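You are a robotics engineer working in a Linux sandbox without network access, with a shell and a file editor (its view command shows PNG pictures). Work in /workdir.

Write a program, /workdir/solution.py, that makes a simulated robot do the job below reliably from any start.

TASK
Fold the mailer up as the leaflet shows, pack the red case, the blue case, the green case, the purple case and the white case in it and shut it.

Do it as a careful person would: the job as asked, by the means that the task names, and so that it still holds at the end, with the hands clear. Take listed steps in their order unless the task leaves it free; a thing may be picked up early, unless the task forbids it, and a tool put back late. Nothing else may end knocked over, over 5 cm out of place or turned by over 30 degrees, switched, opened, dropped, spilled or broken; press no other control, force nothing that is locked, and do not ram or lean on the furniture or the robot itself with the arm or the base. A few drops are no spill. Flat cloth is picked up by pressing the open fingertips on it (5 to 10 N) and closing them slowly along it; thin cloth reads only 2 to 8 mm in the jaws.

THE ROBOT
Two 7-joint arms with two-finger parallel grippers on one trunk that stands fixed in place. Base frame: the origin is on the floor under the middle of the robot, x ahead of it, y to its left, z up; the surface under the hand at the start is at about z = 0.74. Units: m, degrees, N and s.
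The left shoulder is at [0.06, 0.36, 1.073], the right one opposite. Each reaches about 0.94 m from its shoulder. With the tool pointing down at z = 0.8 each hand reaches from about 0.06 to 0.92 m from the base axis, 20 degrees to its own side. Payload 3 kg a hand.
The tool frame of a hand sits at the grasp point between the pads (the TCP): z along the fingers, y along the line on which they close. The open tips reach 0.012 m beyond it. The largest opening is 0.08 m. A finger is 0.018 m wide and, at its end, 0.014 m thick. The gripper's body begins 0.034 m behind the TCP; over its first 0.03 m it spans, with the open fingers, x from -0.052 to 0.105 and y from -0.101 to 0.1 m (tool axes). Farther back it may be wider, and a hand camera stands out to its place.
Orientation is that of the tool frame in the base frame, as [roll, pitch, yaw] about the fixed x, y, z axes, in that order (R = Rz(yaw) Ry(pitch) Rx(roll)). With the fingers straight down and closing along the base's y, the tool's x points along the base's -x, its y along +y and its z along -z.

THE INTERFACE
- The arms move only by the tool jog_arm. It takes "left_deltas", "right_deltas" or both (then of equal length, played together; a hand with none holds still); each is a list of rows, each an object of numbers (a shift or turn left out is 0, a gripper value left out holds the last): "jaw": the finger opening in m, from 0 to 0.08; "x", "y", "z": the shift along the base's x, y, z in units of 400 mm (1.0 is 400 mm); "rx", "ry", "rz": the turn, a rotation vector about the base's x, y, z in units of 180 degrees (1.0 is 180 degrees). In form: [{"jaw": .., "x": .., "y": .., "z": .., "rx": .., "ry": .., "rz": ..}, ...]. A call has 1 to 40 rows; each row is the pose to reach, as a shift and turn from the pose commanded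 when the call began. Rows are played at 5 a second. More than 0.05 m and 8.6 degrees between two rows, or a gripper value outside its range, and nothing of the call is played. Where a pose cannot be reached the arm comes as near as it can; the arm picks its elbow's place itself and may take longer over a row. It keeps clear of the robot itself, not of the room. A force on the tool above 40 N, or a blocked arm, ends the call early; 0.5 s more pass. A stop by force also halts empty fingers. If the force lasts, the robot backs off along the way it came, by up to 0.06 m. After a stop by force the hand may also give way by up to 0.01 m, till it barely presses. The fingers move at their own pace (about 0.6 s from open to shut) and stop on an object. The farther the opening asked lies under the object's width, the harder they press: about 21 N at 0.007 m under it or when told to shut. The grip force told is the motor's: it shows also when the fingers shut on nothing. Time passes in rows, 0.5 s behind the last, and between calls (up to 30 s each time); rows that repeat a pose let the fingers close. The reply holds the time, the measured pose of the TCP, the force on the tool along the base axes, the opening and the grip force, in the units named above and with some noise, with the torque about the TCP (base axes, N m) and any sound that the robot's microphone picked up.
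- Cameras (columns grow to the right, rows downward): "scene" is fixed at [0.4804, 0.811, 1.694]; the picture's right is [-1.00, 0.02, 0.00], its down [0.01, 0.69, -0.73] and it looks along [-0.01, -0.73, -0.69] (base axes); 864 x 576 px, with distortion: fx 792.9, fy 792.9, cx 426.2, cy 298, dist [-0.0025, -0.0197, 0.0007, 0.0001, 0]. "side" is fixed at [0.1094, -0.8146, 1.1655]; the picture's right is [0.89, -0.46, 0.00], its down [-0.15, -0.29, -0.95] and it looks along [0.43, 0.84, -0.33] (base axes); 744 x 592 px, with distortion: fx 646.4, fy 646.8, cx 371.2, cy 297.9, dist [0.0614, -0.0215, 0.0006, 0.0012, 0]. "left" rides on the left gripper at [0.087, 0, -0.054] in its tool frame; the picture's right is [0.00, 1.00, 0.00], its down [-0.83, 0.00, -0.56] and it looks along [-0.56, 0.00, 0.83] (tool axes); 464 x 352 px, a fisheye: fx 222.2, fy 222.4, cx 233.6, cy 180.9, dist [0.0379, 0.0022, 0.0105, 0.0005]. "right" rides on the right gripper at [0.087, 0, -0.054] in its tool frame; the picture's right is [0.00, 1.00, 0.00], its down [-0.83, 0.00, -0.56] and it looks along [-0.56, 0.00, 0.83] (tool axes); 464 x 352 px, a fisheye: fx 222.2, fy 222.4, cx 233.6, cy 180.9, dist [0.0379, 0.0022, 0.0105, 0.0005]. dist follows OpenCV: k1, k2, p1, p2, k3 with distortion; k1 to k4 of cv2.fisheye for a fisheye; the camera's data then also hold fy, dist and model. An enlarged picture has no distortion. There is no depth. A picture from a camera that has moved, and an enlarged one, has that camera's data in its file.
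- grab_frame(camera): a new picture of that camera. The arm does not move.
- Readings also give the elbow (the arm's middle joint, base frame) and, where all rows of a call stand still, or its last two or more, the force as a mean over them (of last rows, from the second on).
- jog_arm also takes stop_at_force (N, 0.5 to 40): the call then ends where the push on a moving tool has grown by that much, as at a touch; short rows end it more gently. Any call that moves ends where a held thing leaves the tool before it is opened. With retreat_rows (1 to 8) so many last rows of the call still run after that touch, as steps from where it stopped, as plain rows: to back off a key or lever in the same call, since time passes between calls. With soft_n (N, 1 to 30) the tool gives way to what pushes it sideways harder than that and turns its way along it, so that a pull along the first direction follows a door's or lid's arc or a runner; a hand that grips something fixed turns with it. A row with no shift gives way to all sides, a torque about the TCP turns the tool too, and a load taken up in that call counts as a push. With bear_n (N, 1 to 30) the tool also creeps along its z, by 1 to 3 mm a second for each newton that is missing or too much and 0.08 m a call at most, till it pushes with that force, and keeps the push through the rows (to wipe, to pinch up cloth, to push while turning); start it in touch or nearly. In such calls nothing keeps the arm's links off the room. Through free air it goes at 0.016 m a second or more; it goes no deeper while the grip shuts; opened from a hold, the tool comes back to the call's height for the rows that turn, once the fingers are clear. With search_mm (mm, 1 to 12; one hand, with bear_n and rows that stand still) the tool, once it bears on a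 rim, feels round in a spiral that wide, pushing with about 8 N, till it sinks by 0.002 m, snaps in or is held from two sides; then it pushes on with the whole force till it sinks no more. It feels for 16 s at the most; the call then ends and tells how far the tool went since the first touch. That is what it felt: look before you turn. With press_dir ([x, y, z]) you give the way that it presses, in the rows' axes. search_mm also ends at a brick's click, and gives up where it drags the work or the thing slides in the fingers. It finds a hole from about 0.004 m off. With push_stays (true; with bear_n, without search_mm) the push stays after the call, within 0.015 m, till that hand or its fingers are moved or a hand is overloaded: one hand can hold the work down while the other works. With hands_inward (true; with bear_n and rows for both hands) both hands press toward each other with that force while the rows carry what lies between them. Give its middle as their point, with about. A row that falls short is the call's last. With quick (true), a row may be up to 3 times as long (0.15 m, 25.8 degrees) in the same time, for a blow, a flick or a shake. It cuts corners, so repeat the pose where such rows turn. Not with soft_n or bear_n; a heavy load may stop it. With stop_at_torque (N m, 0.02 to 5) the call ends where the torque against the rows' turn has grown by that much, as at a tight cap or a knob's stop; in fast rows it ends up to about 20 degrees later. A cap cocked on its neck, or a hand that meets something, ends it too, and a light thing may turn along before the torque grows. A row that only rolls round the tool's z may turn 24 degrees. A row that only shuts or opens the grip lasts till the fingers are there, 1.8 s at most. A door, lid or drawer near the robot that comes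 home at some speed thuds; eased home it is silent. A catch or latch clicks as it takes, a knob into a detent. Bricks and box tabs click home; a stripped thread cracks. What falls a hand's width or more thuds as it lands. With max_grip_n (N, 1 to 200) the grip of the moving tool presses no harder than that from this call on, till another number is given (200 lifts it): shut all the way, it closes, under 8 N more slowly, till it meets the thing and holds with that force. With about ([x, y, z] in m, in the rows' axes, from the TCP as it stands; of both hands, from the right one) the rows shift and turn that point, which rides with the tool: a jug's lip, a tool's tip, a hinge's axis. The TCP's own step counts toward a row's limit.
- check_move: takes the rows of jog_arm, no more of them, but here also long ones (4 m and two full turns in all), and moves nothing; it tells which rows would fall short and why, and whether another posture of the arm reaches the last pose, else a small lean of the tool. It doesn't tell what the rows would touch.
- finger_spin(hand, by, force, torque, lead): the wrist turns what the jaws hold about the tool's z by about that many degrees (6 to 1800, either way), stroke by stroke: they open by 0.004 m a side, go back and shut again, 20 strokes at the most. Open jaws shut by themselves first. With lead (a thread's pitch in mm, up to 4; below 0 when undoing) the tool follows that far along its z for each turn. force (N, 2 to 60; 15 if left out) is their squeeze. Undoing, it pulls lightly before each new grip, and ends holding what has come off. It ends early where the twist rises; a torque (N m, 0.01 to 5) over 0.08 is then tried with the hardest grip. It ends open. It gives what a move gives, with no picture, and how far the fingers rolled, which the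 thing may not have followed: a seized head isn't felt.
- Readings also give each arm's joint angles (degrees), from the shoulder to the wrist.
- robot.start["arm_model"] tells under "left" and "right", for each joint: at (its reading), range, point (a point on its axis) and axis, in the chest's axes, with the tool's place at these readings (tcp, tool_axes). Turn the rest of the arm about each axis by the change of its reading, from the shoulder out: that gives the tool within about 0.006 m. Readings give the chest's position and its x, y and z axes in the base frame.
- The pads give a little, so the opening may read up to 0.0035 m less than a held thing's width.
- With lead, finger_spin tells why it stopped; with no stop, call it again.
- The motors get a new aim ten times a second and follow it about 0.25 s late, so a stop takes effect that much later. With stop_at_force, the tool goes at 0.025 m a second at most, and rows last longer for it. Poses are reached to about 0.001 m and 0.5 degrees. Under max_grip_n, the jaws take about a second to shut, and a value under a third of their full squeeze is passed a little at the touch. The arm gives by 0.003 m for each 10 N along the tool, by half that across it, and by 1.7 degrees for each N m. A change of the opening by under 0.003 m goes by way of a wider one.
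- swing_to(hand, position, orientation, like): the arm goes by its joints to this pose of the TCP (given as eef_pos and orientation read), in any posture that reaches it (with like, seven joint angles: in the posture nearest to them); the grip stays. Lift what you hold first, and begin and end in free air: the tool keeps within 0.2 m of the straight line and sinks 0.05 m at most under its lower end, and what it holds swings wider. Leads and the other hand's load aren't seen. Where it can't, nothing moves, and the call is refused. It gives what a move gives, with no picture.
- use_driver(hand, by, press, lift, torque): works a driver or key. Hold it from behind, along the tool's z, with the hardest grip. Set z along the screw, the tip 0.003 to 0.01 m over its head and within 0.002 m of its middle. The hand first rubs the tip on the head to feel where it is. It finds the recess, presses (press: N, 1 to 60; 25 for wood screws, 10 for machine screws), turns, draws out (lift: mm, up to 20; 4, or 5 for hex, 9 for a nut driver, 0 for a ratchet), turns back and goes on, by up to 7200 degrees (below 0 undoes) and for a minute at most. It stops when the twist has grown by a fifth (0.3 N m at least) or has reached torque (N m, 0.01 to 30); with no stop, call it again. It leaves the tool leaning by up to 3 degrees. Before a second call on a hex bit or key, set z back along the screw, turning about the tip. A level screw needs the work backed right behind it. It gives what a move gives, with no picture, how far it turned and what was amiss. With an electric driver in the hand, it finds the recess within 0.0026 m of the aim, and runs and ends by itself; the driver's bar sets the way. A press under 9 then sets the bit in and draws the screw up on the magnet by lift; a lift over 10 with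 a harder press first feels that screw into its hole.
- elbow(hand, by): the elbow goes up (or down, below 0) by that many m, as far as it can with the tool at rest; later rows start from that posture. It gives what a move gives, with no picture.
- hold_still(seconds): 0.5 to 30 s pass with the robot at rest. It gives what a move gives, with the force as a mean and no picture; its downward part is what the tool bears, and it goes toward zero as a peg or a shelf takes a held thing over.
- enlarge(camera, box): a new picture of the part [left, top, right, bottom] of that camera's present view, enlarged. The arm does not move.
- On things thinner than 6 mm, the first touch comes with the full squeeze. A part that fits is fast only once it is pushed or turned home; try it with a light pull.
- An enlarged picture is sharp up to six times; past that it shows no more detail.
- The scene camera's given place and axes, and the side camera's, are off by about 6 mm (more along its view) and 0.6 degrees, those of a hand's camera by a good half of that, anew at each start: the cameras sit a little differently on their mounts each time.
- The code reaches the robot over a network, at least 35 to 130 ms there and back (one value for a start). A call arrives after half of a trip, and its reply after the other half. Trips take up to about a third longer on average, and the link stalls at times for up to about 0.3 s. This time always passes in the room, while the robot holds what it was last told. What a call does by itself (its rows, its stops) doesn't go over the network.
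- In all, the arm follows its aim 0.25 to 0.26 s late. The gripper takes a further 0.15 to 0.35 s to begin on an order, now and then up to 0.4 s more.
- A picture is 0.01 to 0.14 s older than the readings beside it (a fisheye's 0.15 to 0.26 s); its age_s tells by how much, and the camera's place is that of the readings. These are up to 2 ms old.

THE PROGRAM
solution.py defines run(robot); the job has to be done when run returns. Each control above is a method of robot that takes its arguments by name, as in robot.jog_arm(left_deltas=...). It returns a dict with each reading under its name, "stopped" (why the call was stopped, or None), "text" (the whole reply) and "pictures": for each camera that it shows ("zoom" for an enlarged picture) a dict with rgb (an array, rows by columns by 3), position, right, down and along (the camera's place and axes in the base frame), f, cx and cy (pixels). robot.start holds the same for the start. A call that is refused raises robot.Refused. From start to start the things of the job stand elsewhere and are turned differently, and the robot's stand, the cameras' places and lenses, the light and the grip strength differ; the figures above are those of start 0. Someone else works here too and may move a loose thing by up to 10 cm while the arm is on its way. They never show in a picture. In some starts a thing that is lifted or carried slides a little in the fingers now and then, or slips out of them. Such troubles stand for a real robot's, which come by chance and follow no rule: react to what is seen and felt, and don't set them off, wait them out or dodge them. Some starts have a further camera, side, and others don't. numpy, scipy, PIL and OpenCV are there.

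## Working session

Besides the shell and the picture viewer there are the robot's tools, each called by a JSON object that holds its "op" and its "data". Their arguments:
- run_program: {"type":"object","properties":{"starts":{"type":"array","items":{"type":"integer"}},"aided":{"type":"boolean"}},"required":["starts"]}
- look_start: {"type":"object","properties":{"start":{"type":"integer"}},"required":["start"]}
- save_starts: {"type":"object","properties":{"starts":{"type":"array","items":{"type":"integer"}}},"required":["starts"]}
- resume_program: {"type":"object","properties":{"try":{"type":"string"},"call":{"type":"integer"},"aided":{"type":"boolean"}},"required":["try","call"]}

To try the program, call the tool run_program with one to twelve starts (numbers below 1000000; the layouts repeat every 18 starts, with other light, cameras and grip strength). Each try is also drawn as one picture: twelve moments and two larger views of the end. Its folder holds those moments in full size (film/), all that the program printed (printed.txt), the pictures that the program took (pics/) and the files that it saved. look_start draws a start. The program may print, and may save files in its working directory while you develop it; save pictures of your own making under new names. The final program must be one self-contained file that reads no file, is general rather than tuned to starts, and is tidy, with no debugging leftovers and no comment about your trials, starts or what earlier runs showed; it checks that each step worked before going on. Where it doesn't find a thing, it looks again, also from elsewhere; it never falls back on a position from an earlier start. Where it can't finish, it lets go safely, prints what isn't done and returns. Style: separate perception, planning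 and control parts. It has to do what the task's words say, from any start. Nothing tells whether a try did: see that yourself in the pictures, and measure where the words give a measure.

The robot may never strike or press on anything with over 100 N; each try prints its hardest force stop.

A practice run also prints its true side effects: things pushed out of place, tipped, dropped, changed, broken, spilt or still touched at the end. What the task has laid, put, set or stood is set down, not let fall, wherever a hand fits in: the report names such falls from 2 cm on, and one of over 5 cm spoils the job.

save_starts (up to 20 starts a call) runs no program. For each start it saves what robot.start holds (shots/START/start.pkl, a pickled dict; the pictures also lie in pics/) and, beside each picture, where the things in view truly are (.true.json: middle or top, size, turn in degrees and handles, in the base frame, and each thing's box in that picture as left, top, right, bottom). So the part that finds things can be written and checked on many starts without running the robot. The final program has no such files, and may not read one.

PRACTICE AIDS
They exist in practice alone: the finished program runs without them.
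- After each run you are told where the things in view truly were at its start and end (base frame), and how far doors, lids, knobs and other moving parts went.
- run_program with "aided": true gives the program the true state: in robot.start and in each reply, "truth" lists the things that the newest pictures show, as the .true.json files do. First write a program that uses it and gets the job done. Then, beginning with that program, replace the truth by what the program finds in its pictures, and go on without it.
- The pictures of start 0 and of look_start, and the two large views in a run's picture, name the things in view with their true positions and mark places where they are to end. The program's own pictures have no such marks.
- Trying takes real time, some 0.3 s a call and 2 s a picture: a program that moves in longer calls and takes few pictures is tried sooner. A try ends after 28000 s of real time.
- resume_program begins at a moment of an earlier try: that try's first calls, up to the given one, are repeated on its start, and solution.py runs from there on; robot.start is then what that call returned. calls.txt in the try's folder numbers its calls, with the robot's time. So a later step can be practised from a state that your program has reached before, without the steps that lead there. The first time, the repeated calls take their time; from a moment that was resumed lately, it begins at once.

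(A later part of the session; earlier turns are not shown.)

```bash
cd /workdir; cat src/a_geom.py src/c_plan.py
```

```text
"""Folds a card mailer, packs five cases in it and shuts it.

Units are mm, degrees and N. The table frame is the robot's base frame lifted to the table top. The mailer frame has its
origin under the middle of the mailer's floor, x along its length and y toward its lid.
"""
import itertools
import re
from contextlib import suppress
from dataclasses import dataclass, field, replace
from functools import partial

import cv2
import numpy as np
from scipy import ndimage
from scipy.spatial.transform import Rotation

# ======================================================================================================================
# Geometry
# ======================================================================================================================

TABLE_Z = 740.0
UP = np.array([0.0, 0.0, 1.0])
AXES = {'x': (1, 0, 0), 'y': (0, 1, 0), 'z': (0, 0, 1)}


def vec(*values):
    return np.array(values, float)


def rot(axis, angle):
    """Rotation matrix about a named or given unit axis."""
    x, y, z = AXES[axis] if isinstance(axis, str) else axis
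    cross = np.array([[0, -z, y], [z, 0, -x], [-y, x, 0]], float)
    angle = np.radians(angle)
    return np.eye(3) + np.sin(angle) * cross + (1 - np.cos(angle)) * cross @ cross


def heading(angle):
    """Unit vector in a plane."""
    return vec(np.cos(np.radians(angle)), np.sin(np.radians(angle)))


def bearing(v):
    return np.degrees(np.arctan2(v[1], v[0]))


def wrap(angle, period=360.0):
    return (angle + period / 2) % period - period / 2


def rectangle(x0, x1, y0, y1):
    return np.array([(x0, y0), (x1, y0), (x1, y1), (x0, y1)], float)


def mirrored(half):
    """A polygon that is symmetric in x, from one of its halves."""
    return np.array(half + [(-x, y) for x, y in half[::-1]], float)


def placed(points, pose):
    """Points of a plane moved to the pose (x, y, yaw)."""
    return np.asarray(points, float) @ rot('z', pose[2])[:2, :2].T + pose[:2]


def overlap(first, second):
    """How deep two convex polygons reach into each other."""
    sides = np.concatenate([polygon - np.roll(polygon, 1, 0) for polygon in (first, second)])
    normals = sides[:, ::-1] * (1, -1) / np.linalg.norm(sides, axis=1, keepdims=True)
    first, second = first @ normals.T, second @ normals.T
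    return max(0.0, np.minimum(first.max(0) - second.min(0), second.max(0) - first.min(0)).min())


def at_height(points, z):
    points = np.asarray(points, float)
    return np.concatenate([points, np.full(points.shape[:-1] + (1,), float(z))], -1)


# ======================================================================================================================
# What is known of the things
# ======================================================================================================================

CARD = 2.8              # thickness of the card
WALL_HEIGHT = 39.0
CASE_WIDTH, CASE_HEIGHT = 37.0, 26.0
HALF_CASE = vec(CASE_WIDTH, CASE_WIDTH, CASE_HEIGHT) / 2
CASES = ('red', 'blue', 'green', 'purple', 'white')
WORKSPACE = vec(620, 0), vec(300, 420)      # middle and half size of the part of the table that the hands reach


@dataclass
class Panel:
    """A stiff piece of the blank, drawn flat. It folds up about its hinge; `out` points from the hinge into the panel."""
    parent: str
    hinge: tuple
    out: tuple
    outline: np.ndarray

    def rim(self, spacing=5.0):
        """Points along the outline, and the outline's direction at each."""
        points, directions = [], []
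        for a, b in zip(self.outline, np.roll(self.outline, -1, 0)):
            length = np.linalg.norm(b - a)
            count = max(1, round(length / spacing))
            points += [a + (b - a) * (k + 0.5) / count for k in range(count)]
            directions += [(b - a) / length] * count
        return np.array(points), np.array(directions)


def blank_panels():
    panels = {
        'floor': Panel('', (0, 0), (0, 1), rectangle(-96.5, 96.5, -56.5, 56.5)),
        'front wall': Panel('floor', (0, -56.5), (0, -1), rectangle(-98.5, 98.5, -93.3, -56.5)),
        'wall top': Panel('front wall', (0, -93.3), (0, -1), rectangle(-94.5, 94.5, -100.5, -93.3)),
        'inner wall': Panel('wall top', (0, -100.5), (0, -1),
                            mirrored([(94.5, -100.5), (92, -135.5), (70, -135.5), (70, -138.5), (36, -138.5), (36, -135.5)])),
        'back wall': Panel('floor', (0, 56.5), (0, 1), rectangle(-96.5, 96.5, 56.5, 94)),
        'lid': Panel('back wall', (0, 94), (0, 1), rectangle(-93.5, 93.5, 94, 197.3)),
        'flap': Panel('lid', (0, 197.3), (0, 1), mirrored([(88, 197.3), (76.5, 225.3)])),
    }
    front_ear = [(100, -53.5), (132.4, -53.5), (132.4, -81), (122.5, -100.7), (100, -100.7)]
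    back_ear = [(100, 53.5), (132, 53.5), (132, 78), (122.5, 97.4), (100, 97.4)]
    wing = [(93.5, 100), (102.5, 104), (109, 111), (116, 121), (122, 132), (122, 179), (93.5, 190)]
    for s in (1, -1):
        flip = vec(s, 1)
        side = f'side{s:+}'
        panels[side] = Panel('floor', (96.5 * s, 0), (s, 0), rectangle(96.5, 134, -53.5, 53.5) * flip)
        panels[f'front ear{s:+}'] = Panel(side, (0, -53.5), (0, -1), front_ear * flip)
        panels[f'back ear{s:+}'] = Panel(side, (0, 53.5), (0, 1), back_ear * flip)
        panels[f'wing{s:+}'] = Panel('lid', (91.8 * s, 0), (s, 0), wing * flip)
    return panels


PANELS = blank_panels()


@dataclass
class Mailer:
    """Where the mailer lies (x, y, yaw) and how far its panels are folded."""
    pose: np.ndarray
    folds: dict = field(default_factory=dict)

    def moved(self, pose=None, folds=None):
        return Mailer(self.pose if pose is None else np.array(pose, float), {**self.folds, **(folds or {})})

    def local(self, place):
        """A place on the table in the mailer frame."""
        return (place[..., :2] - self.pose[:2]) @ rot('z', self.pose[2])[:2, :2]

    def holds(self, place):
        return (abs(self.local(place)) < (96.5, 56.5)).all(-1)

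    def hides(self, points, eye):
        """Which points lie behind a standing wall, seen from the eye."""
        wall_top = WALL_HEIGHT if self.folds.get('front wall', 0) > 80 else 0
        over = points + (eye - points) * np.clip((wall_top - points[..., 2:]) / (eye[2] - points[..., 2:]), 0, 1)
        return self.holds(points) != self.holds(over)

    def frames(self):
        """For each panel, the turn and shift that take its flat drawing into the table frame."""
        frames = {'': (rot('z', self.pose[2]), vec(self.pose[0], self.pose[1], 0))}
        for name, panel in PANELS.items():
            turn, shift = frames[panel.parent]
            if self.folds.get(name):
                fold = rot((panel.out[1], -panel.out[0], 0), self.folds[name])
                pivot = vec(*panel.hinge, CARD / 2)
                turn, shift = turn @ fold, shift + turn @ (pivot - fold @ pivot)
            frames[name] = turn, shift
        return frames

    def faces(self):
        """For each panel, the corners of its lower and upper face in the table frame."""
        frames = self.frames()
        return {name: [at_height(panel.outline, z) @ frames[name][0].T + frames[name][1] for z in (0, CARD)]
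                for name, panel in PANELS.items()}


# ======================================================================================================================
# Planning
# ======================================================================================================================

TIP = 12.2                      # from the TCP to the fingertips
FINGER_WIDTH, FINGER_DEPTH = 18.4, 14.7
SHOULDER = {'left': vec(60, 360), 'right': vec(60, -360)}
AZIMUTH = {'left': 115.0, 'right': 245.0}       # middle of the directions in which a hand can point its camera side
AZIMUTH_RANGE = 130.0
REACH = 792.0                   # from the shoulder, fingers down
ELBOW_UP, ELBOW_OUT = 10.0, 70.0                # angles of the upper arm's joint; an elbow that is out keeps the wrists apart
TRAVEL_HEIGHT = 170.0
GRIP_OFFSET = 9.0               # from the TCP to the middle of a held case
LIFT = 48.5                     # a carried case clears the walls, and has not far to fall if it slips
LEAD_X = 62.0                   # where along the mailer the leading hand works on the front wall and the lid
SLOTS = np.array([(46, 27), (46, -17), (-46, 27), (-46, -17), (0, 5)], float)


@dataclass
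class Pose:
    """Place and axes of a tool, and the opening to go with them (None keeps it)."""
    at: np.ndarray
    axes: np.ndarray
    jaw: float = None

    def shifted(self, x=0.0, y=0.0, z=0.0):
        return replace(self, at=self.at + (x, y, z))

    def at_height(self, z):
        return replace(self, at=vec(*self.at[:2], z))

    def opened(self, jaw):
        return replace(self, jaw=jaw)


class Frame:
    """A frame on the table. A mirrored one lets either hand play the part that is written for the mailer's +x side."""

    def __init__(self, pose=(0, 0, 0), side=1):
        self.origin = vec(pose[0], pose[1], 0)
        self.turn, self.flip = rot('z', pose[2]) @ np.diag([side, 1, 1]), np.diag([1, side, 1])

    def to_table(self, pose):
        return Pose(self.origin + self.turn @ pose.at, self.turn @ pose.axes @ self.flip, pose.jaw)

    def from_table(self, pose):
        return Pose(self.turn.T @ (pose.at - self.origin), self.turn.T @ pose.axes @ self.flip, pose.jaw)


def tool(azimuth, lean=0.0, roll=0.0):
    """Fingers down with the camera toward `azimuth`; the hand leans toward its camera and rolls about that direction."""
    return rot('z', azimuth) @ np.diag([1.0, -1, -1]) @ rot('y', -lean) @ rot('x', roll)


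def fingertip(point, axes, offset, jaw):
    """The pose that puts a spot at the end of the fingers (`offset` along the tool's x and y) on a point."""
    return Pose(vec(*point) - axes @ (*offset, TIP), axes, jaw)


def blade(point, jaw=0.0):
    """Pushing with the narrow face of the shut fingers that looks away from the camera."""
    return fingertip(point, tool(0, -1, 0.6), (-FINGER_WIDTH / 2, 0), jaw)


def far_pad(point, roll, jaw):
    """Working with the pad of the finger on the lid's side; the hand stands beside the mailer."""
    return fingertip(point, tool(0, 0, roll), (0, -jaw / 2), jaw)


def near_pad(point, roll, jaw):
    return fingertip(point, tool(0, 0, roll), (0, jaw / 2), jaw)


def interpolate(hand, start, end, shares):
    """Poses between two others; the hand turns the way round that its wrist allows."""
    azimuths = [AZIMUTH[hand] + wrap(bearing(pose.axes[:, 0]) - AZIMUTH[hand]) for pose in (start, end)]
    first, last = (rot('z', -azimuth) @ pose.axes for azimuth, pose in zip(azimuths, (start, end)))
    tilt = Rotation.from_matrix(first.T @ last).as_rotvec()
    return [Pose(start.at + (end.at - start.at) * share,
                 rot('z', np.interp(share, (0, 1), azimuths)) @ first @ Rotation.from_rotvec(tilt * share).as_matrix(), end.jaw)
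            for share in shares]


def angle_between(first, second):
    return np.degrees(Rotation.from_matrix(first.axes.T @ second.axes).magnitude())


def rows_along(starts, paths, step, turn):
    """Cuts the hands' paths into equally many rows of at most `step` mm and `turn` degrees."""
    rows, last = {hand: [] for hand in paths}, dict(starts)
    for k in range(max(map(len, paths.values()))):
        goals = {hand: path[min(k, len(path) - 1)] for hand, path in paths.items()}
        count = 1
        for hand, goal in goals.items():
            quarters = interpolate(hand, last[hand], goal, np.linspace(0, 1, 5))
            angle = 4 * max(map(angle_between, quarters, quarters[1:]))
            count = max(count, int(np.ceil(max(np.linalg.norm(goal.at - last[hand].at) / step, angle / turn) - 1e-6)))
        for hand, goal in goals.items():
            rows[hand] += interpolate(hand, last[hand], goal, np.arange(1, count + 1) / count)
        last = goals
    return rows


def steps(start, end, step):
    """Evenly spaced values after `start` up to `end`."""
    return np.linspace(start, end, int(np.ceil(abs(end - start) / step)) + 1)[1:]


# ---- Paths of the fingers on the card, in the mailer frame ----

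def folding_tip(angle, length):
    """Distance from the hinge and height of a fingertip that holds a panel at an angle, 9 mm inside its free edge."""
    if angle <= 90:
        out, height = (0, CARD / 2) + length * heading(angle) + CARD / 2 * heading(angle - 90)
        return vec(out, max(height - 9, 1.2))
    return (0, CARD / 2) + (length - 9) * heading(angle) + CARD / 2 * heading(angle - 90)


def ear_push(angle, end):
    """A corner of the shut fingers low against the front (end -1) or back (end 1) ear of a standing side; it rolls, not slides."""
    along, normal = heading(-90 - angle), heading(-angle)
    corner = vec(FINGER_WIDTH / 2 if angle > 90 else -FINGER_WIDTH / 2, FINGER_DEPTH)
    distance = np.interp(angle, (0, 25), (28, 39)) - FINGER_WIDTH * (angle > 90)
    x, y = (96.5, -53.5) + distance * along + CARD / 2 * normal - corner
    return fingertip((x, -end * y, 12), tool(0, 2), (0, 0), 0)


def front_point(wall, top, inner, distance):
    """(y, z) on the outer face of the inner wall, `distance` from its hinge, with the front's three folds at these angles."""
    point, direction = vec(-56.5, CARD / 2), 180
    for fold, length in (wall, 36.8), (top, 7.2), (inner, distance):
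        direction -= fold
        point = point + length * heading(direction)
    return point + CARD / 2 * heading(direction + 90)


def front_push(wall, top, inner, force=0.0):
    """The back of the far finger against the front, near its free edge, pressing along the front wall with that force."""
    upright = wall + top + inner > 90
    point = front_point(wall, top, inner, 26) + (2, 0) if upright else front_point(wall, top, inner, 37) + (1, -11)
    return fingertip((LEAD_X, *point + force * heading(-wall) / (1.3, 2.5)), tool(0, 0, np.interp(wall, (0, 60), (15, 10))), (0, -27), 28)


def front_wall_push(wall, jaw=80.0):
    """The near pad against the front wall; the far finger stays high over an inner wall that is already bent."""
    y, z = (-56.5, CARD / 2) + 36.8 * heading(180 - wall) + CARD / 2 * heading(270 - wall)
    return near_pad((LEAD_X, y + 2, z - 6), 40, jaw)


def astride_front(z, roll, creased=False):
    """One finger outside the front wall and the other on the inner wall, nearer to its hinge if that is already soft."""
    return near_pad((LEAD_X, np.interp(z, (20, 32), (-57, -59.5)), z), roll, 20 if creased else np.interp(z, (14, 28), (30, 34)))


FLAP_HINGE, FLAP_LENGTH, FLAP_STAND = 197.3, 28.2, 40.0


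def flap_pinch(point, squeeze=None, sink=0.0, give=0.0):
    """The near finger stands on the lid while the far pad is at a point (out from the flap's hinge, up)."""
    out, up = point
    raised = 13 if up > CARD else 0
    span = vec(out + FLAP_STAND + raised, up - CARD)
    jaw = np.linalg.norm(span) - raised
    pose = far_pad((40, FLAP_HINGE + out, up - sink), bearing(span), jaw)
    return Pose(pose.at, rot('x', give) @ pose.axes, None if squeeze is None else jaw - squeeze)


def flap_tip(angle):
    """Where the far pad's end has to be to hold the flap at an angle."""
    edge = point = (0, CARD / 2) + FLAP_LENGTH * heading(angle) + CARD / 2 * heading(angle - 90)
    for _ in range(4):
        roll = bearing(point + (FLAP_STAND + 13, -CARD))
        point = edge - 9 * heading(max(angle, roll + 90))
        point[1] = max(point[1], 0.5)
    return point


def lid_point(wall, lid, short=0.0):
    """(y, z) on the lid's outer face, `short` of its nose, with the back wall and the lid folded by these angles."""
    return (56.5, CARD / 2) + 37.5 * heading(wall) + (103.3 - short) * heading(wall + lid) + CARD / 2 * heading(wall + lid - 90)


def nose_lift(wall):
    """The far pad behind the lid's nose, raising the back wall from the flat."""
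    slope = wall + min(13, wall)
    y, z = lid_point(wall, slope - wall) - 2.5 * np.clip((80 - wall) / 50, 0, 1) * heading(slope)
    return far_pad((LEAD_X, y, z - 11), np.interp(wall, (3, 15), (-10, 0)), 80)


LID_LEAN, LID_SHORT = 35.0, 41.0        # how the hand that shuts the lid leans back, and how far from the nose it presses
TUCK_GAPE = 25.0                        # how far open the lid stands while the flap is bent under


def from_behind(point, lean, corner=-1):
    """The front (-1) or back (1) edge of the shut fingertips on a point (y, z) in the middle of the mailer."""
    return fingertip((0, *point), tool(90, lean), (corner * FINGER_WIDTH / 2, 0), 0)


def from_front(point, lean):
    """The inner edges of the open fingertips on a point (y, z), to both sides of the middle of the mailer."""
    return fingertip((0, *point), tool(-90, lean), (-FINGER_WIDTH / 2, 0), 80)


def front_stop(y):
    """Fingers against the front wall, with the gripper's body clear of the flap's arc."""
    return from_front((-57.9 + y, 32), 45)


def lid_swing(wall, lid):
    """The fingers push the lid's nose while the lid leans back, and move down the lid as it comes upright."""
    slope = wall + lid
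    lean = np.interp(slope, (45, 90), (0, LID_LEAN))
    nose = lid_point(wall, lid) - np.interp(slope, (40, 70), (2.5, 0)) * heading(slope)
    return from_behind(nose - np.interp(slope, (70, 95), (11, LID_SHORT)) * heading(max(slope, 90 - lean)), lean)


def lid_press(gape):
    """The fingertips roll on the lid, which stands `gape` degrees open, from their front edge to their back edge."""
    rolled = gape < LID_LEAN
    return from_behind(lid_point(90, 90 - gape, LID_SHORT + FINGER_WIDTH * rolled), LID_LEAN, 1 if rolled else -1)


def flap_push(gape, flap, distance):
    """The fingers hold the flap folded by `flap`, at that distance from its hinge."""
    way = 180 - gape + flap
    hinge = lid_point(90, 90 - gape) + CARD / 2 * (heading(way - 90) - heading(90 - gape))
    return from_front(hinge + distance * heading(way), 25)


# ---- Room on the table ----

SIDES_ROOM, EARS_ROOM = rectangle(-165, 165, -32, 32), rectangle(-142, 142, -114, 114)
STATION_ROOM = mirrored([(118, -140), (118, 95), (160, 112), (160, 198), (90, 262)])
PIVOT = vec(0, 43)              # middle of the flat blank
FINGER_PRINT = np.array([(x, s * y) for x in (-11, 0, 11) for y in (26, 37, 48) for s in (1, -1)])
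HAND_PRINT = np.array([(x, y) for x in (-36, 0, 36) for y in (-101, -50, 50, 101)] + [(x, y) for x in (-52, 70, 105) for y in (-50, 0, 50)])
CAMERA_PRINT = np.array([(x, y) for x in range(-30, 136, 15) for y in range(-45, 46, 15)])      # of a hand that leans to and fro


def clearance(grid, mask):
    """Distance of each cell from the marked ones."""
    return ndimage.distance_transform_edt(~mask) * grid.cell if mask.any() else np.full(grid.shape, 1000.0)


def stretch(hand, points):
    return np.linalg.norm(points - SHOULDER[hand], axis=-1)


def hand_at(pose, side):
    """The hand that is on this side of a mailer."""
    return 'left' if side * heading(pose[2])[1] > 0 else 'right'


def other_hand(hand):
    return 'left' if hand == 'right' else 'right'


def lead_side(pose):
    """The side of the mailer whose hand reaches the flap more easily."""
    return min((1, -1), key=lambda side: stretch(hand_at(pose, side), placed((40 * side, 210), pose)))


def choose_station(table, mailer):
    """A pose at the near edge, with the mailer's front hanging over it and room for the hands on both sides."""
    room = clearance(table.grid, ~table.free & (table.depth(table.grid.points) > 15))
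    outline = np.concatenate([np.linspace(a, b, 6) for a, b in zip(STATION_ROOM[1:-2], STATION_ROOM[2:-1])])

    def cost(pose):
        cramped = np.clip(95 - table.grid.value(room, placed(outline, pose)), 0, None).mean()
        needs = [(side, (65 * side, 155)) for side in (1, -1)] + [(lead_side(pose), (25 * lead_side(pose), 215))]
        farthest = max(stretch(hand_at(pose, side), placed(point, pose)) for side, point in needs)
        return (cramped + max(0, farthest - REACH + 15) + 0.03 * np.linalg.norm(pose[:2] - mailer.pose[:2])
                - 0.1 * table.depth(pose[:2]))

    places = itertools.product((85, 74), np.arange(-250, 251, 5))
    return min((vec(*placed(place, table.edge), table.edge[2] - 90) for place in places), key=cost)


@dataclass
class Slide:
    """How a hand that pinches a side wall moves the mailer."""
    hand: str
    grip: Pose              # in the mailer frame
    poses: list             # of the mailer

    def swept(self, mailer):
        return [faces[0] for pose in self.poses for faces in mailer.moved(pose).faces().values()]


def plan_slide(start, goal):
    """The mailer turns about its middle while that goes straight; the hand is the one whose wrist allows the turn."""
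    options = []
    ends = np.array([placed(PIVOT, start), placed(PIVOT, goal)])
    for turn in wrap(goal[2] - start[2]) + vec(0, 360, -360):
        for hand, side, azimuth in itertools.product(SHOULDER, (1, -1), (90, -90)):
            first = wrap(start[2] + azimuth - AZIMUTH[hand])
            twist = max(abs(first), abs(first + turn))
            farthest = max(stretch(hand, placed((96.5 * side, 0), pose)) for pose in (start, goal))
            cost = abs(turn) + 0.2 * farthest + 0.3 * abs(wrap(goal[2] + azimuth - 180)) + 20 * max(0, twist - AZIMUTH_RANGE)
            options.append((cost, turn, hand, side, azimuth))
    _, turn, hand, side, azimuth = min(options)
    poses = []
    for share in steps(0, 1, 1 / max(abs(turn) / 5, np.linalg.norm(ends[1] - ends[0]) / 12, 1)):
        yaw = start[2] + turn * share
        poses.append(vec(*placed(-PIVOT, (*(ends[0] + (ends[1] - ends[0]) * share), yaw)), yaw))
    return Slide(hand, Pose(vec(98 * side, 0, 28), tool(azimuth)), poses)


@dataclass
class Grasp:
    hand: str
    azimuth: float
    lean: float = 0.0
    offset: float = GRIP_OFFSET
    jaw: float = 52.0

    def pose(self, place, height):
        """Of the hand, with the middle of the case at this place and height."""
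        axes = tool(self.azimuth, self.lean)
        return Pose(vec(*place[:2], height) - self.offset * axes[:, 2], axes)


class Obstacles:
    """What a hand that grips a case has to keep clear of, and the grips (x, y, azimuth) that have failed."""

    def __init__(self, table, mailer, cases, failures):
        self.grid = grid = table.grid
        self.mailer, self.failures = mailer, failures
        panels = [np.concatenate(pair) for pair in mailer.faces().values()]
        self.solids = [(cv2.convexHull(np.float32(panel[:, :2]))[:, 0], panel[:, 2].max()) for panel in panels]
        self.solids += [(case.outline(), case.top()) for case in cases]
        self.low, self.tall = clearance(grid, grid.mask(self.above(9))), clearance(grid, grid.mask(self.above(50)))
        self.unknown = ndimage.gaussian_filter((~table.free & (table.depth(grid.points) > 15)).astype(float), 3)

    def above(self, height):
        return [outline for outline, top in self.solids if top > height]

    def clash(self, outline, height):
        """How deep the things that reach above a height cut into an outline."""
        return max([0, *(overlap(outline, other) for other in self.above(height))])

    def jam(self, case, grasp, margin=0.0):
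        """How deep things reach into the strip that the fingers sweep as they close. Each failed grip there counts too."""
        strip = rectangle(-1, 1, -1, 1) * (FINGER_WIDTH / 2 + margin, grasp.jaw / 2 + FINGER_DEPTH + margin)
        failed = sum(np.linalg.norm(grip[:2] - case.pose[:2]) < 12 and abs(wrap(grip[2] - grasp.azimuth, 180)) < 20 for grip in self.failures)
        return self.clash(placed(strip, (*case.pose[:2], grasp.azimuth)), case.height + grasp.offset - TIP - 1) + 2 * failed

    def crowding(self, place, azimuth):
        fingers, hand = (placed(points, (*place, azimuth)) for points in (FINGER_PRINT, HAND_PRINT))
        value = self.grid.value
        return (60 * np.clip(5 - value(self.low, fingers), 0, None).mean() + 150 * value(self.unknown, fingers).mean()
                + 60 * np.clip(10 - value(self.tall, hand), 0, None).mean() + 60 * value(self.unknown, hand).mean())

    def hemming(self, place, azimuth):
        """How much is in the way of a hand that rolls a case over."""
        low = placed(CAMERA_PRINT, (*place, azimuth))
        return self.crowding(place, azimuth) + 3 * ((self.grid.value(self.low, low) < 10) + self.grid.value(self.unknown, low)).sum()


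def possible_grasps(case, mailer, hand):
    """In the mailer the jaws open less. A case on its side can be taken by its top alone, above its neighbours."""
    play = 10 if mailer.holds(case.pose) else 15
    return [Grasp(hand, azimuth, 0, offset, np.ptp(case.outline() @ heading(azimuth + 90)) + play)
            for azimuth in case.pose[2] + vec(0, 90, 180, 270) for offset in (GRIP_OFFSET, GRIP_OFFSET + 13 * case.tipped())]


def choose_grasp(case, obstacles):
    """The least crowded way to grip a case, and its cost. Beyond its reach a hand leans back toward its shoulder."""
    options = []
    place = case.pose[:2]
    for grasp in (grasp for hand in SHOULDER for grasp in possible_grasps(case, obstacles.mailer, hand)):
        distance = stretch(grasp.hand, place)
        gain = 3 * max(heading(grasp.azimuth) @ (SHOULDER[grasp.hand] - place) / distance, 0.01)
        lean = max(0, distance - REACH) / gain
        twist = abs(wrap(grasp.azimuth - AZIMUTH[grasp.hand]))
        slant = abs(heading(2 * case.tilt)[1] * heading(grasp.azimuth - case.pose[2])[1])
        cost = (40 * obstacles.jam(case, grasp) + obstacles.crowding(place, grasp.azimuth) + 80 * slant + grasp.offset
                + 0.1 * distance + 0.08 * abs(wrap(grasp.azimuth - 180))
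                + 3 * lean + 50 * max(0, lean - 15) + 20 * max(0, twist - AZIMUTH_RANGE))
        options.append((cost, replace(grasp, lean=min(lean, 15))))
    return min(options, key=lambda option: option[0])[::-1]


def choose_drag(case, hand, obstacles):
    """A short shift over the floor that gives the fingers room round a case that is hemmed in."""
    def cost(shift):
        halfway, moved = (replace(case, pose=case.pose + (*share * shift, 0)) for share in (0.5, 1))
        jam = min(obstacles.jam(moved, grasp, 3) for grasp in possible_grasps(moved, obstacles.mailer, hand)[:4])
        return 10 * jam + 4 * sum(obstacles.clash(one.outline(), 20) for one in (halfway, moved)) + np.linalg.norm(shift)

    return min((length * heading(obstacles.mailer.pose[2] + way) for length in range(10, 51, 5) for way in range(0, 360, 15)), key=cost)


def choose_parking(table, case, hand, obstacles, reserved):
    """A place near a case that the work will not need, and the grasp in which to set it down; None if there is none."""
    grid = table.grid
    good = (clearance(grid, ~table.free) > 28) & (reserved > 34) & (obstacles.low > 45) & (stretch(hand, grid.points) < REACH - 25)
    spots = grid.points[::3, ::3][good[::3, ::3]]
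    spots = spots[np.argsort(np.linalg.norm(spots - case.pose[:2], axis=1))[:300]]

    def cost(option):
        spot, azimuth = option
        return (obstacles.crowding(spot, azimuth) + 0.1 * np.linalg.norm(spot - case.pose[:2])
                + 0.4 * (max(0, 70 - grid.value(obstacles.low, spot[None])[0]) + max(0, 50 - grid.value(reserved, spot[None])[0])))

    azimuths = table.edge[2] + vec(180, 90 if hand == 'left' else 270)
    return min(itertools.product(spots, azimuths), key=cost, default=None)


def choose_rolling_place(mailer, obstacles):
    """A place beside the mailer and a hand that has the room and the reach to lean to and fro there."""
    def cost(option):
        hand, spot = option
        place = placed(spot, mailer.pose)
        strain = abs(stretch(hand, place) - 625)
        return (obstacles.hemming(place, mailer.pose[2] - 90) + 0.02 * strain + max(0, strain - 85)
                + 0.05 * abs(abs(spot[0]) - 185) - 0.03 * spot[1])

    spots = itertools.product((*range(150, 231, 10), *range(-230, -149, 10)), range(10, 61, 10))
    hand, spot = min(itertools.product(SHOULDER, spots), key=cost)
    return hand, placed(spot, mailer.pose)


def plan_roll(hand, case, place, azimuth):
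    """Poses in which to pick up a case and to set it down on an edge, tipped so far that it settles on its next face."""
    turned = azimuth + wrap(case.pose[2] - azimuth, 90)
    return Grasp(hand, turned, -28, 17).pose(case.pose, case.height), Grasp(hand, azimuth, 33, 17).pose(place, 21.5)


def lies_packed(mailer, case):
    return (case.merit > 0 and case.lies_flat() and min(abs(mailer.local(case.pose) - slot).max() for slot in SLOTS) < 7
            and abs(wrap(case.pose[2] - mailer.pose[2], 90)) < 12)


def choose_slot(taken, near):
    """The nearest free slot, corners first, edged away from the places that are taken. All are in the mailer frame."""
    def gap(place):
        return min([44, *(abs(place - other).max() for other in taken)])

    slot = min((slot for slot in SLOTS if gap(slot) > 25), key=lambda slot: (not slot[0], np.linalg.norm(slot - near)))
    return slot + max(itertools.product(range(-4, 5), repeat=2), key=lambda shift: gap(slot + shift) - 0.3 * np.hypot(*shift))


def way_round_lid(mailer, place, hand):
    """Points on the way from a place to the open mailer that keep a low hand clear of the raised lid."""
    x, y = mailer.local(place)
    lane = np.copysign(165, x)
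    sideways = abs(x) < 165 and y > 60
    if sideways and y > 240 and stretch(hand, placed((lane, y), mailer.pose)) > REACH - 10:
        lane = min(lane, -lane, key=lambda lane: stretch(hand, placed((lane, y), mailer.pose)))
    points = [(lane, y)] * int(sideways) + [(lane, 20)] * int(y > 30 and not mailer.holds(place))
    return [placed(point, mailer.pose) for point in points]
```

```bash
cd /workdir; cat src/e_job.py
```

```text
# ======================================================================================================================
# The job
# ======================================================================================================================

class Unfinished(Exception):
    """The job cannot be taken further."""


class Job:
    def __init__(self, robot):
        self.arms = Arms(robot)
        self.mailer = self.table = self.station = None
        self.cases = {}
        self.packed = {}        # places in the mailer frame
        self.failed_grips = []

    def stages(self):
        return [('finding the mailer and the cases', self.survey),
                ('folding up the sides', self.fold_sides),
                ('bringing the mailer to the edge of the table', self.go_to_station),
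                ('folding in the ears', self.fold_ears),
                ('folding and latching the front wall', self.fold_front),
                ('folding the wings', self.fold_wings),
                ('folding the flap and the back wall', self.fold_back),
                ('packing the cases', self.pack),
                ('shutting the lid', self.shut),
                ('taking the hands clear', self.withdraw)]

    # ---- Looking ----

    def views(self, middle, spread, height, inward=False, lean=0.0):
        """Pictures from both hands, held on either side of a place."""
        with suppress(Hitch):
            self.arms.travel({hand: Pose(vec(middle[0], middle[1] + side * spread, height), tool(90 * side if inward else 180, lean), 80)
                              for hand, side in (('left', 1), ('right', -1))})
        views = [self.arms.view(hand) for hand in SHOULDER]
        self.arms.raise_elbows()
        return views

    def wide_views(self, x=580):
        return self.views((x, 0), 150, 330, lean=-12)

    def near_views(self, focus=PIVOT):
        return self.views(placed(focus, self.mailer.pose), 130, TRAVEL_HEIGHT, inward=True)

    def low_views(self):
        return self.views(placed(PIVOT, self.mailer.pose) - (60, 0), 130, 150)

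    def close_view(self, place):
        hand = min(SHOULDER, key=lambda hand: stretch(hand, place))
        with suppress(Hitch):
            self.arms.travel({hand: Pose(vec(*place, TRAVEL_HEIGHT), tool(180), 80)})
        return self.arms.view(hand)

    def survey(self):
        for x in 580, 480, 680:
            views = self.wide_views(x)
            fit = fit_mailer(views, search_mailer(views, Mailer(vec(600, 0, 0)), range(-180, 180, 6)))
            self.mailer = fit.mailer
            if fit.matched > 0.3:
                views += self.low_views() + self.near_views()
                fit = fit_mailer(views, self.mailer, calibrate=True)
                self.mailer, self.arms.mounts = fit.mailer, fit.mounts
                self.cases = find_cases(views, CASES, *WORKSPACE)
                self.table = map_table(views, self.mailer, self.cases.values())
                if fit.matched > 0.75 and self.table:
                    break
        else:
            raise Unfinished('the mailer or the edge of the table was not found')
        for name in CASES:
            if name not in self.cases:
                self.search_case(name)
        self.station = choose_station(self.table, self.mailer)

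    def look(self, *unsure):
        """Measures where the mailer and the loose cases are now, and the folds that have just been worked on."""
        views = []
        focus = vec(0, np.clip(PANELS[unsure[0]].hinge[1], -40, 100)) if {'front wall', 'flap'} & set(unsure) else PIVOT
        for vantage, turn in (partial(self.near_views, focus), 30), (self.low_views, 30), (self.wide_views, 180):
            views += vantage()
            fit = refit_mailer(views, self.mailer, unsure, turn)
            if fit.matched > 0.6:
                self.mailer = fit.mailer
                self.track_cases(views)
                return
        raise Unfinished('the mailer could not be made out')

    def track_cases(self, views):
        """Follows the upright cases from where they were. A packed one counts as such till it is seen outside."""
        for name, case in self.cases.items() if self.gape() > 60 else ():
            place = placed(self.packed[name], self.mailer.pose) if name in self.packed else case.pose[:2]
            seen = not case.tumbled and self.find_case(views, name, place, 110)
            if seen and self.packed.pop(name, None) is not None and self.mailer.holds(seen.pose):
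                self.packed[name] = self.mailer.local(seen.pose)

    def find_case(self, views, name, place, reach):
        """Notes where a case is, if it shows within reach of a place."""
        case = find_cases(views, [name], place, reach).get(name)
        if case and self.mailer.holds(case.pose):
            case = find_cases(views, [name], case.pose[:2], 15, CASE_HEIGHT + CARD).get(name, case)
        if case:
            self.cases[name] = case
        return case

    def find_fallen(self, name, place):
        """Notes how a case lies that may have tumbled near a place. It counts as upright only if its ring shows on top."""
        middle = np.clip(place[:2], (430, -200), (720, 200))
        views = self.views(middle, 130, TRAVEL_HEIGHT, inward=True) + self.views(middle - (40, 0), 130, TRAVEL_HEIGHT)
        case = fit_block(views, self.mailer, name, self.table.places_near(place[:2], 130))
        if case and not (case.lies_flat() and self.find_case(views, name, case.pose[:2], 10)):
            self.cases[name] = case
        return case

    def search_case(self, name):
        """Looks all over the table for a case that is not where it was thought to be, then closely at what resembles it."""
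        middle, views = placed(PIVOT, self.mailer.pose), []
        for vantage in [self.near_views, self.wide_views] + [partial(self.views, (x, middle[1]), 210, 200) for x in (700, 560, 430)]:
            views += vantage()
            if self.find_case(views[-2:], name, *WORKSPACE):
                return
        for place in likely_places(views, [name], *WORKSPACE)[name]:
            if self.find_case([self.close_view(place)], name, place, 60):
                return
        if not (name in self.cases and self.find_fallen(name, self.cases[name].pose)):
            raise Unfinished(f'the {name} case was not found')

    # ---- Trying ----

    def hands(self, side=None):
        """The hand on a side of the mailer and the other one, in a frame in which that side is +x."""
        side = side or lead_side(self.station)
        frame = Frame(self.mailer.pose, side)
        return [Hand(self.arms, hand_at(self.mailer.pose, s), frame) for s in (side, -side)]

    def make_way(self, hand, poses):
        if goals := self.arms.way_for(hand, poses):
            self.arms.move({other: [self.arms.aims[other].at_height(200), goal] for other, goal in goals.items()})

    def let_go(self):
        """Opens fingers that hold card, and lifts the working hand off while the mailer is still held down."""
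        for name in SHOULDER:
            hand = Hand(self.arms, name)
            with suppress(Hitch):
                if self.arms.readings[f'{name}_grasp_force'] > 5 and hand.opening > 0.8:
                    hand.grip(hand.opening + 18)
                if self.arms.pin and self.arms.pin.hand != name:
                    hand.go(hand.aim.at_height(max(hand.aim.at[2], 110)), step=15)

    def attempt(self, action, expected, done, tries=4):
        """Repeats an action, which should leave the folds as expected, till a look shows that it is done."""
        for _ in range(tries):
            if done():
                return
            self.make_room()
            try:
                action()
            except Hitch as hitch:
                print(f'Looking again: {hitch}')
            self.let_go()
            self.mailer = self.mailer.moved(folds=expected)
            self.look(*expected)
        if not done():
            raise Unfinished(f'it did not work in {tries} tries')

    def fold(self, name):
        return self.mailer.folds.get(name, 0)

    # ---- Folding ----

    def fold_sides(self):
        for side in 1, -1:
            name = f'side{side:+}'

            def action():
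                lead, helper = self.hands(side)
                helper.pin_card(0, 28)
                fold_panel(lead, 96.5, 0, 37.5, self.fold(name), 160, 12)

            self.attempt(action, {name: 93, f'front ear{side:+}': -36, f'back ear{side:+}': -36}, lambda: self.fold(name) > 76, 6)

    def fold_ears(self):
        for side in 1, -1:
            ears = {f'front ear{side:+}': -1, f'back ear{side:+}': 1}

            def action():
                lead, helper = self.hands(side)
                helper.pin_card(0, 24, 44)
                for name, end in ears.items():
                    if self.fold(name) < 83:
                        fold_ear(lead, end)
                right_side(lead)

            self.attempt(action, dict.fromkeys(ears, 87), lambda: min(map(self.fold, ears)) >= 83, 6)

    def at_station(self):
        off = self.mailer.pose - self.station
        return abs(off[:2] @ heading(self.table.edge[2])) < 6 and np.hypot(*off[:2]) < 25 and abs(wrap(off[2])) < 5

    def go_to_station(self):
        def action():
            slide = plan_slide(self.mailer.pose, self.station)
            self.make_way(slide.hand, [Frame(pose).to_table(slide.grip) for pose in [self.mailer.pose, *slide.poses[::-4][::-1]]])
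            slide_mailer(self.arms, self.mailer, slide)
            self.mailer = self.mailer.moved(self.station)

        self.attempt(action, {}, self.at_station)

    def fold_front(self):
        side = -lead_side(self.station)         # the nearer arm would be cramped at the table's edge
        folds, clicks = {'front wall': 90, 'wall top': 82, 'inner wall': 97}, self.arms.clicks

        def latched():
            return self.arms.clicks >= clicks + 2

        def action():
            lead, helper = self.hands(side)
            helper.pin_card(85, 23, 80)
            wall, top, inner = map(self.fold, folds)
            if creased := top + inner > 70:
                raise_creased_front(lead, wall)
            else:
                raise_front(lead, wall, top, inner)
            press_inner_wall(lead, creased)
            squeeze_front(lead, creased)
            helper.go(helper.aim.at_height(70), Pose(vec(-170, 60, TRAVEL_HEIGHT), tool(180)))
            latch_front(lead, latched)

        self.attempt(action, folds, lambda: self.fold('front wall') > 80, 5)
        if not latched():
            with suppress(Hitch):
                press_tabs(self.hands(side)[0])
            self.look(*folds)

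    def fold_wings(self):
        for side in 1, -1:
            name = f'wing{side:+}'

            def action():
                lead, helper = self.hands(side)
                helper.pin_card(155, 28, 40)
                fold_panel(lead, 91.8, 155, 30, self.fold(name), 158, 10)

            self.attempt(action, {name: 95}, lambda: self.fold(name) > 80, 6)

    def fold_back(self):
        def flap():
            lead, helper = self.hands()
            hold_front_wall(helper, 4.5)
            crease_flap(lead)
            tip_mailer(helper, 0)

        def back_wall():
            lead, helper = self.hands()
            hold_front_wall(helper, 4.5)
            raise_back_wall(lead, helper)

        self.attempt(flap, {'flap': 65}, lambda: self.fold('flap') > 45)
        self.attempt(back_wall, {'back wall': 24}, lambda: self.fold('back wall') > 14)

    def gape(self):
        return 180 - self.fold('back wall') - self.fold('lid')

    def shut(self):
        def action():
            lead, helper = self.hands()
            if self.gape() < 18:
                press_lid(lead)
            else:
                shut_lid(lead, helper, self.fold('back wall'), self.fold('lid'), max(0, 80 - self.table.depth(self.mailer.pose[:2])))

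        self.attempt(action, {'back wall': 90, 'lid': 90}, lambda: self.gape() < 7, 6)
        if len(self.packed) < len(CASES):
            raise Unfinished('a case came out of the mailer again')

    def withdraw(self):
        with suppress(Hitch):
            self.arms.travel({hand: Pose(vec(500, 300 * side, 300), tool(180), 80) for hand, side in (('left', 1), ('right', -1))})

    # ---- Moving cases ----

    def reserved(self):
        """Distance of each cell of the table from the room that the folding still needs."""
        if self.at_station():
            polygons = [placed(STATION_ROOM, self.mailer.pose)]
        else:
            narrow = self.mailer.moved(folds={'side+1': 90, 'side-1': 90})
            polygons = [placed(STATION_ROOM, self.station)] + plan_slide(self.mailer.pose, self.station).swept(narrow)
        if min(self.fold('side+1'), self.fold('side-1')) <= 76:
            polygons += [placed(SIDES_ROOM, self.mailer.pose)]
        if self.fold('front wall') < 20:
            polygons += [placed(EARS_ROOM, pose) for pose in (self.mailer.pose, self.station)]
        return clearance(self.table.grid, self.table.grid.mask(polygons))

    def obstacles(self, name):
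        return Obstacles(self.table, self.mailer, [case for case in self.cases.values() if case.name != name], self.failed_grips)

    def make_room(self):
        """Moves loose cases out of the way of the folding."""
        for _ in range(12):
            reserved = self.reserved()
            in_the_way = [name for name, case in self.cases.items()
                          if name not in self.packed and self.table.grid.value(reserved, case.outline()).min() < 4]
            if not in_the_way:
                return
            name = min(in_the_way, key=lambda name: choose_grasp(self.cases[name], self.obstacles(name))[1])
            try:
                self.park(name, reserved)
            except Hitch as hitch:
                print(f'Looking again: {hitch}')
                self.look()
        raise Unfinished('the cases could not be moved out of the way')

    def hover(self, hand, pose, jaw=52):
        self.arms.travel({hand: pose.shifted(z=58).opened(jaw)})

    def free_case(self, name, grasp):
        """Drags a case in the mailer away from what hems it in."""
        case = self.cases[name]
        top = fingertip((*case.pose[:2], case.top()), tool(grasp.azimuth), (0, 0), 0)
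        drag_case(Hand(self.arms, grasp.hand), top, choose_drag(case, grasp.hand, self.obstacles(name)))
        self.look()
        self.find_fallen(name, case.pose)

    def approach(self, name):
        """Brings a hand over a case, as its own camera then sees it. Returns the grasp."""
        for _ in range(6):
            case, obstacles = self.cases[name], self.obstacles(name)
            grasp = choose_grasp(case, obstacles)[0]
            if self.mailer.holds(case.pose) and obstacles.jam(case, grasp) > 0.5:
                self.free_case(name, grasp)
                continue
            self.hover(grasp.hand, grasp.pose(case.pose, case.height), grasp.jaw)
            if case.tumbled:
                return grasp
            if hidden := not self.find_case([self.arms.view(grasp.hand)], name, case.pose[:2], 110):
                self.search_case(name)
            seen = self.cases[name]
            if seen.tumbled:
                raise Hitch(f'the {name} case has tumbled')
            turn = wrap(seen.pose[2] - grasp.azimuth, 90)
            if np.linalg.norm(seen.pose[:2] - case.pose[:2]) < 10 and abs(turn) < 10:
                if hidden:
                    self.hover(grasp.hand, grasp.pose(case.pose, case.height), grasp.jaw)
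                return replace(grasp, azimuth=grasp.azimuth + turn)
        raise Hitch(f'the {name} case could not be got at')

    def carry(self, name, hand, start, way, goal):
        """Moves a case with a hand that is over it, and notes where it is afterward."""
        case = self.cases[name]
        self.make_way(hand, [*way, goal])
        try:
            move_case(Hand(self.arms, hand), start, way, goal)
        except Hitch:
            self.failed_grips.append(vec(*case.pose[:2], bearing(start.axes[:, 0])))
            self.find_fallen(name, self.arms.aims[hand].at)
            raise
        self.cases[name] = Case(name, vec(*goal.at[:2], bearing(goal.axes[:, 0])))
        if case.tumbled:
            self.find_fallen(name, goal.at)

    def set_down(self, name, grasp, place, azimuth, through=()):
        """Takes a case to a place on the table or in the mailer, by way of some others."""
        case = self.cases[name]
        inside, height = self.mailer.holds(place), case.extent()[2]
        way = [grasp.pose(point, height + LIFT) for point in through]
        goal = replace(grasp, azimuth=azimuth, lean=0 if inside else grasp.lean).pose(place, height + CARD * inside)
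        self.carry(name, grasp.hand, grasp.pose(case.pose, case.height), way, goal)

    def park(self, name, reserved):
        grasp = self.approach(name)
        parking = choose_parking(self.table, self.cases[name], grasp.hand, self.obstacles(name), reserved)
        if parking is None:
            raise Unfinished(f'there is no room to put the {name} case aside')
        self.set_down(name, grasp, parking[0], grasp.azimuth if grasp.lean else parking[1])

    def right_case(self, name):
        """Takes a tumbled case beside the mailer and rolls it over there, always the same way, till its ring is on top."""
        grasp = self.approach(name)
        case, azimuth = self.cases[name], self.mailer.pose[2] - 90
        hand, place = choose_rolling_place(self.mailer, self.obstacles(name))
        crosswise = case.tipped() and abs(wrap(grasp.azimuth - case.pose[2], 180)) > 45
        self.set_down(name, grasp, place, azimuth - 90 * crosswise * np.sign(SHOULDER[grasp.hand][1]),
                      way_round_lid(self.mailer, case.pose, grasp.hand))
        for rolls in range(7):
            case = self.cases[name]
            if not case.tumbled or rolls > 4 and case.lies_flat():
                return
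            start, goal = plan_roll(hand, case, place, azimuth)
            self.hover(hand, start)
            self.carry(name, hand, start, [], goal)
        raise Hitch(f'the {name} case would not roll over')

    def pack(self):
        """A tumbled case is left till last, when there is room to right it."""
        for _ in range(4 * len(CASES)):
            self.make_room()
            loose = [name for name in CASES if name not in self.packed]
            if not loose:
                return
            try:
                self.pack_case(min(loose, key=lambda name: self.cases[name].tumbled))
            except Hitch as hitch:
                print(f'Looking again: {hitch}')
                self.look()
        raise Unfinished('the cases could not all be packed')

    def pack_case(self, name):
        if choose_grasp(self.cases[name], self.obstacles(name))[0].lean > 2:
            self.park(name, self.reserved())
        if self.cases[name].tumbled:
            self.right_case(name)
        grasp = self.approach(name)
        place, pose = self.cases[name].pose, self.mailer.pose
        slot = choose_slot(self.packed.values(), self.mailer.local(place))
        azimuth = pose[2] - 90 if abs(slot[0]) > 20 else pose[2] + 180 * (grasp.hand != hand_at(pose, 1))
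        self.set_down(name, grasp, placed(slot, pose), azimuth, way_round_lid(self.mailer, place, grasp.hand))
        self.look()
        if not self.cases[name].merit:
            self.find_fallen(name, self.cases[name].pose)
        if lies_packed(self.mailer, self.cases[name]):
            self.packed[name] = self.mailer.local(self.cases[name].pose)


def run(robot):
    job = Job(robot)
    stages = job.stages()
    for number, (_, stage) in enumerate(stages):
        try:
            stage()
        except (Unfinished, Hitch) as trouble:
            job.let_go()
            print(f'Stopped, since {trouble}. Not done: ' + '; '.join(name for name, _ in stages[number:]) + '.')
            return
    print('The mailer is folded, packed and shut.')
```

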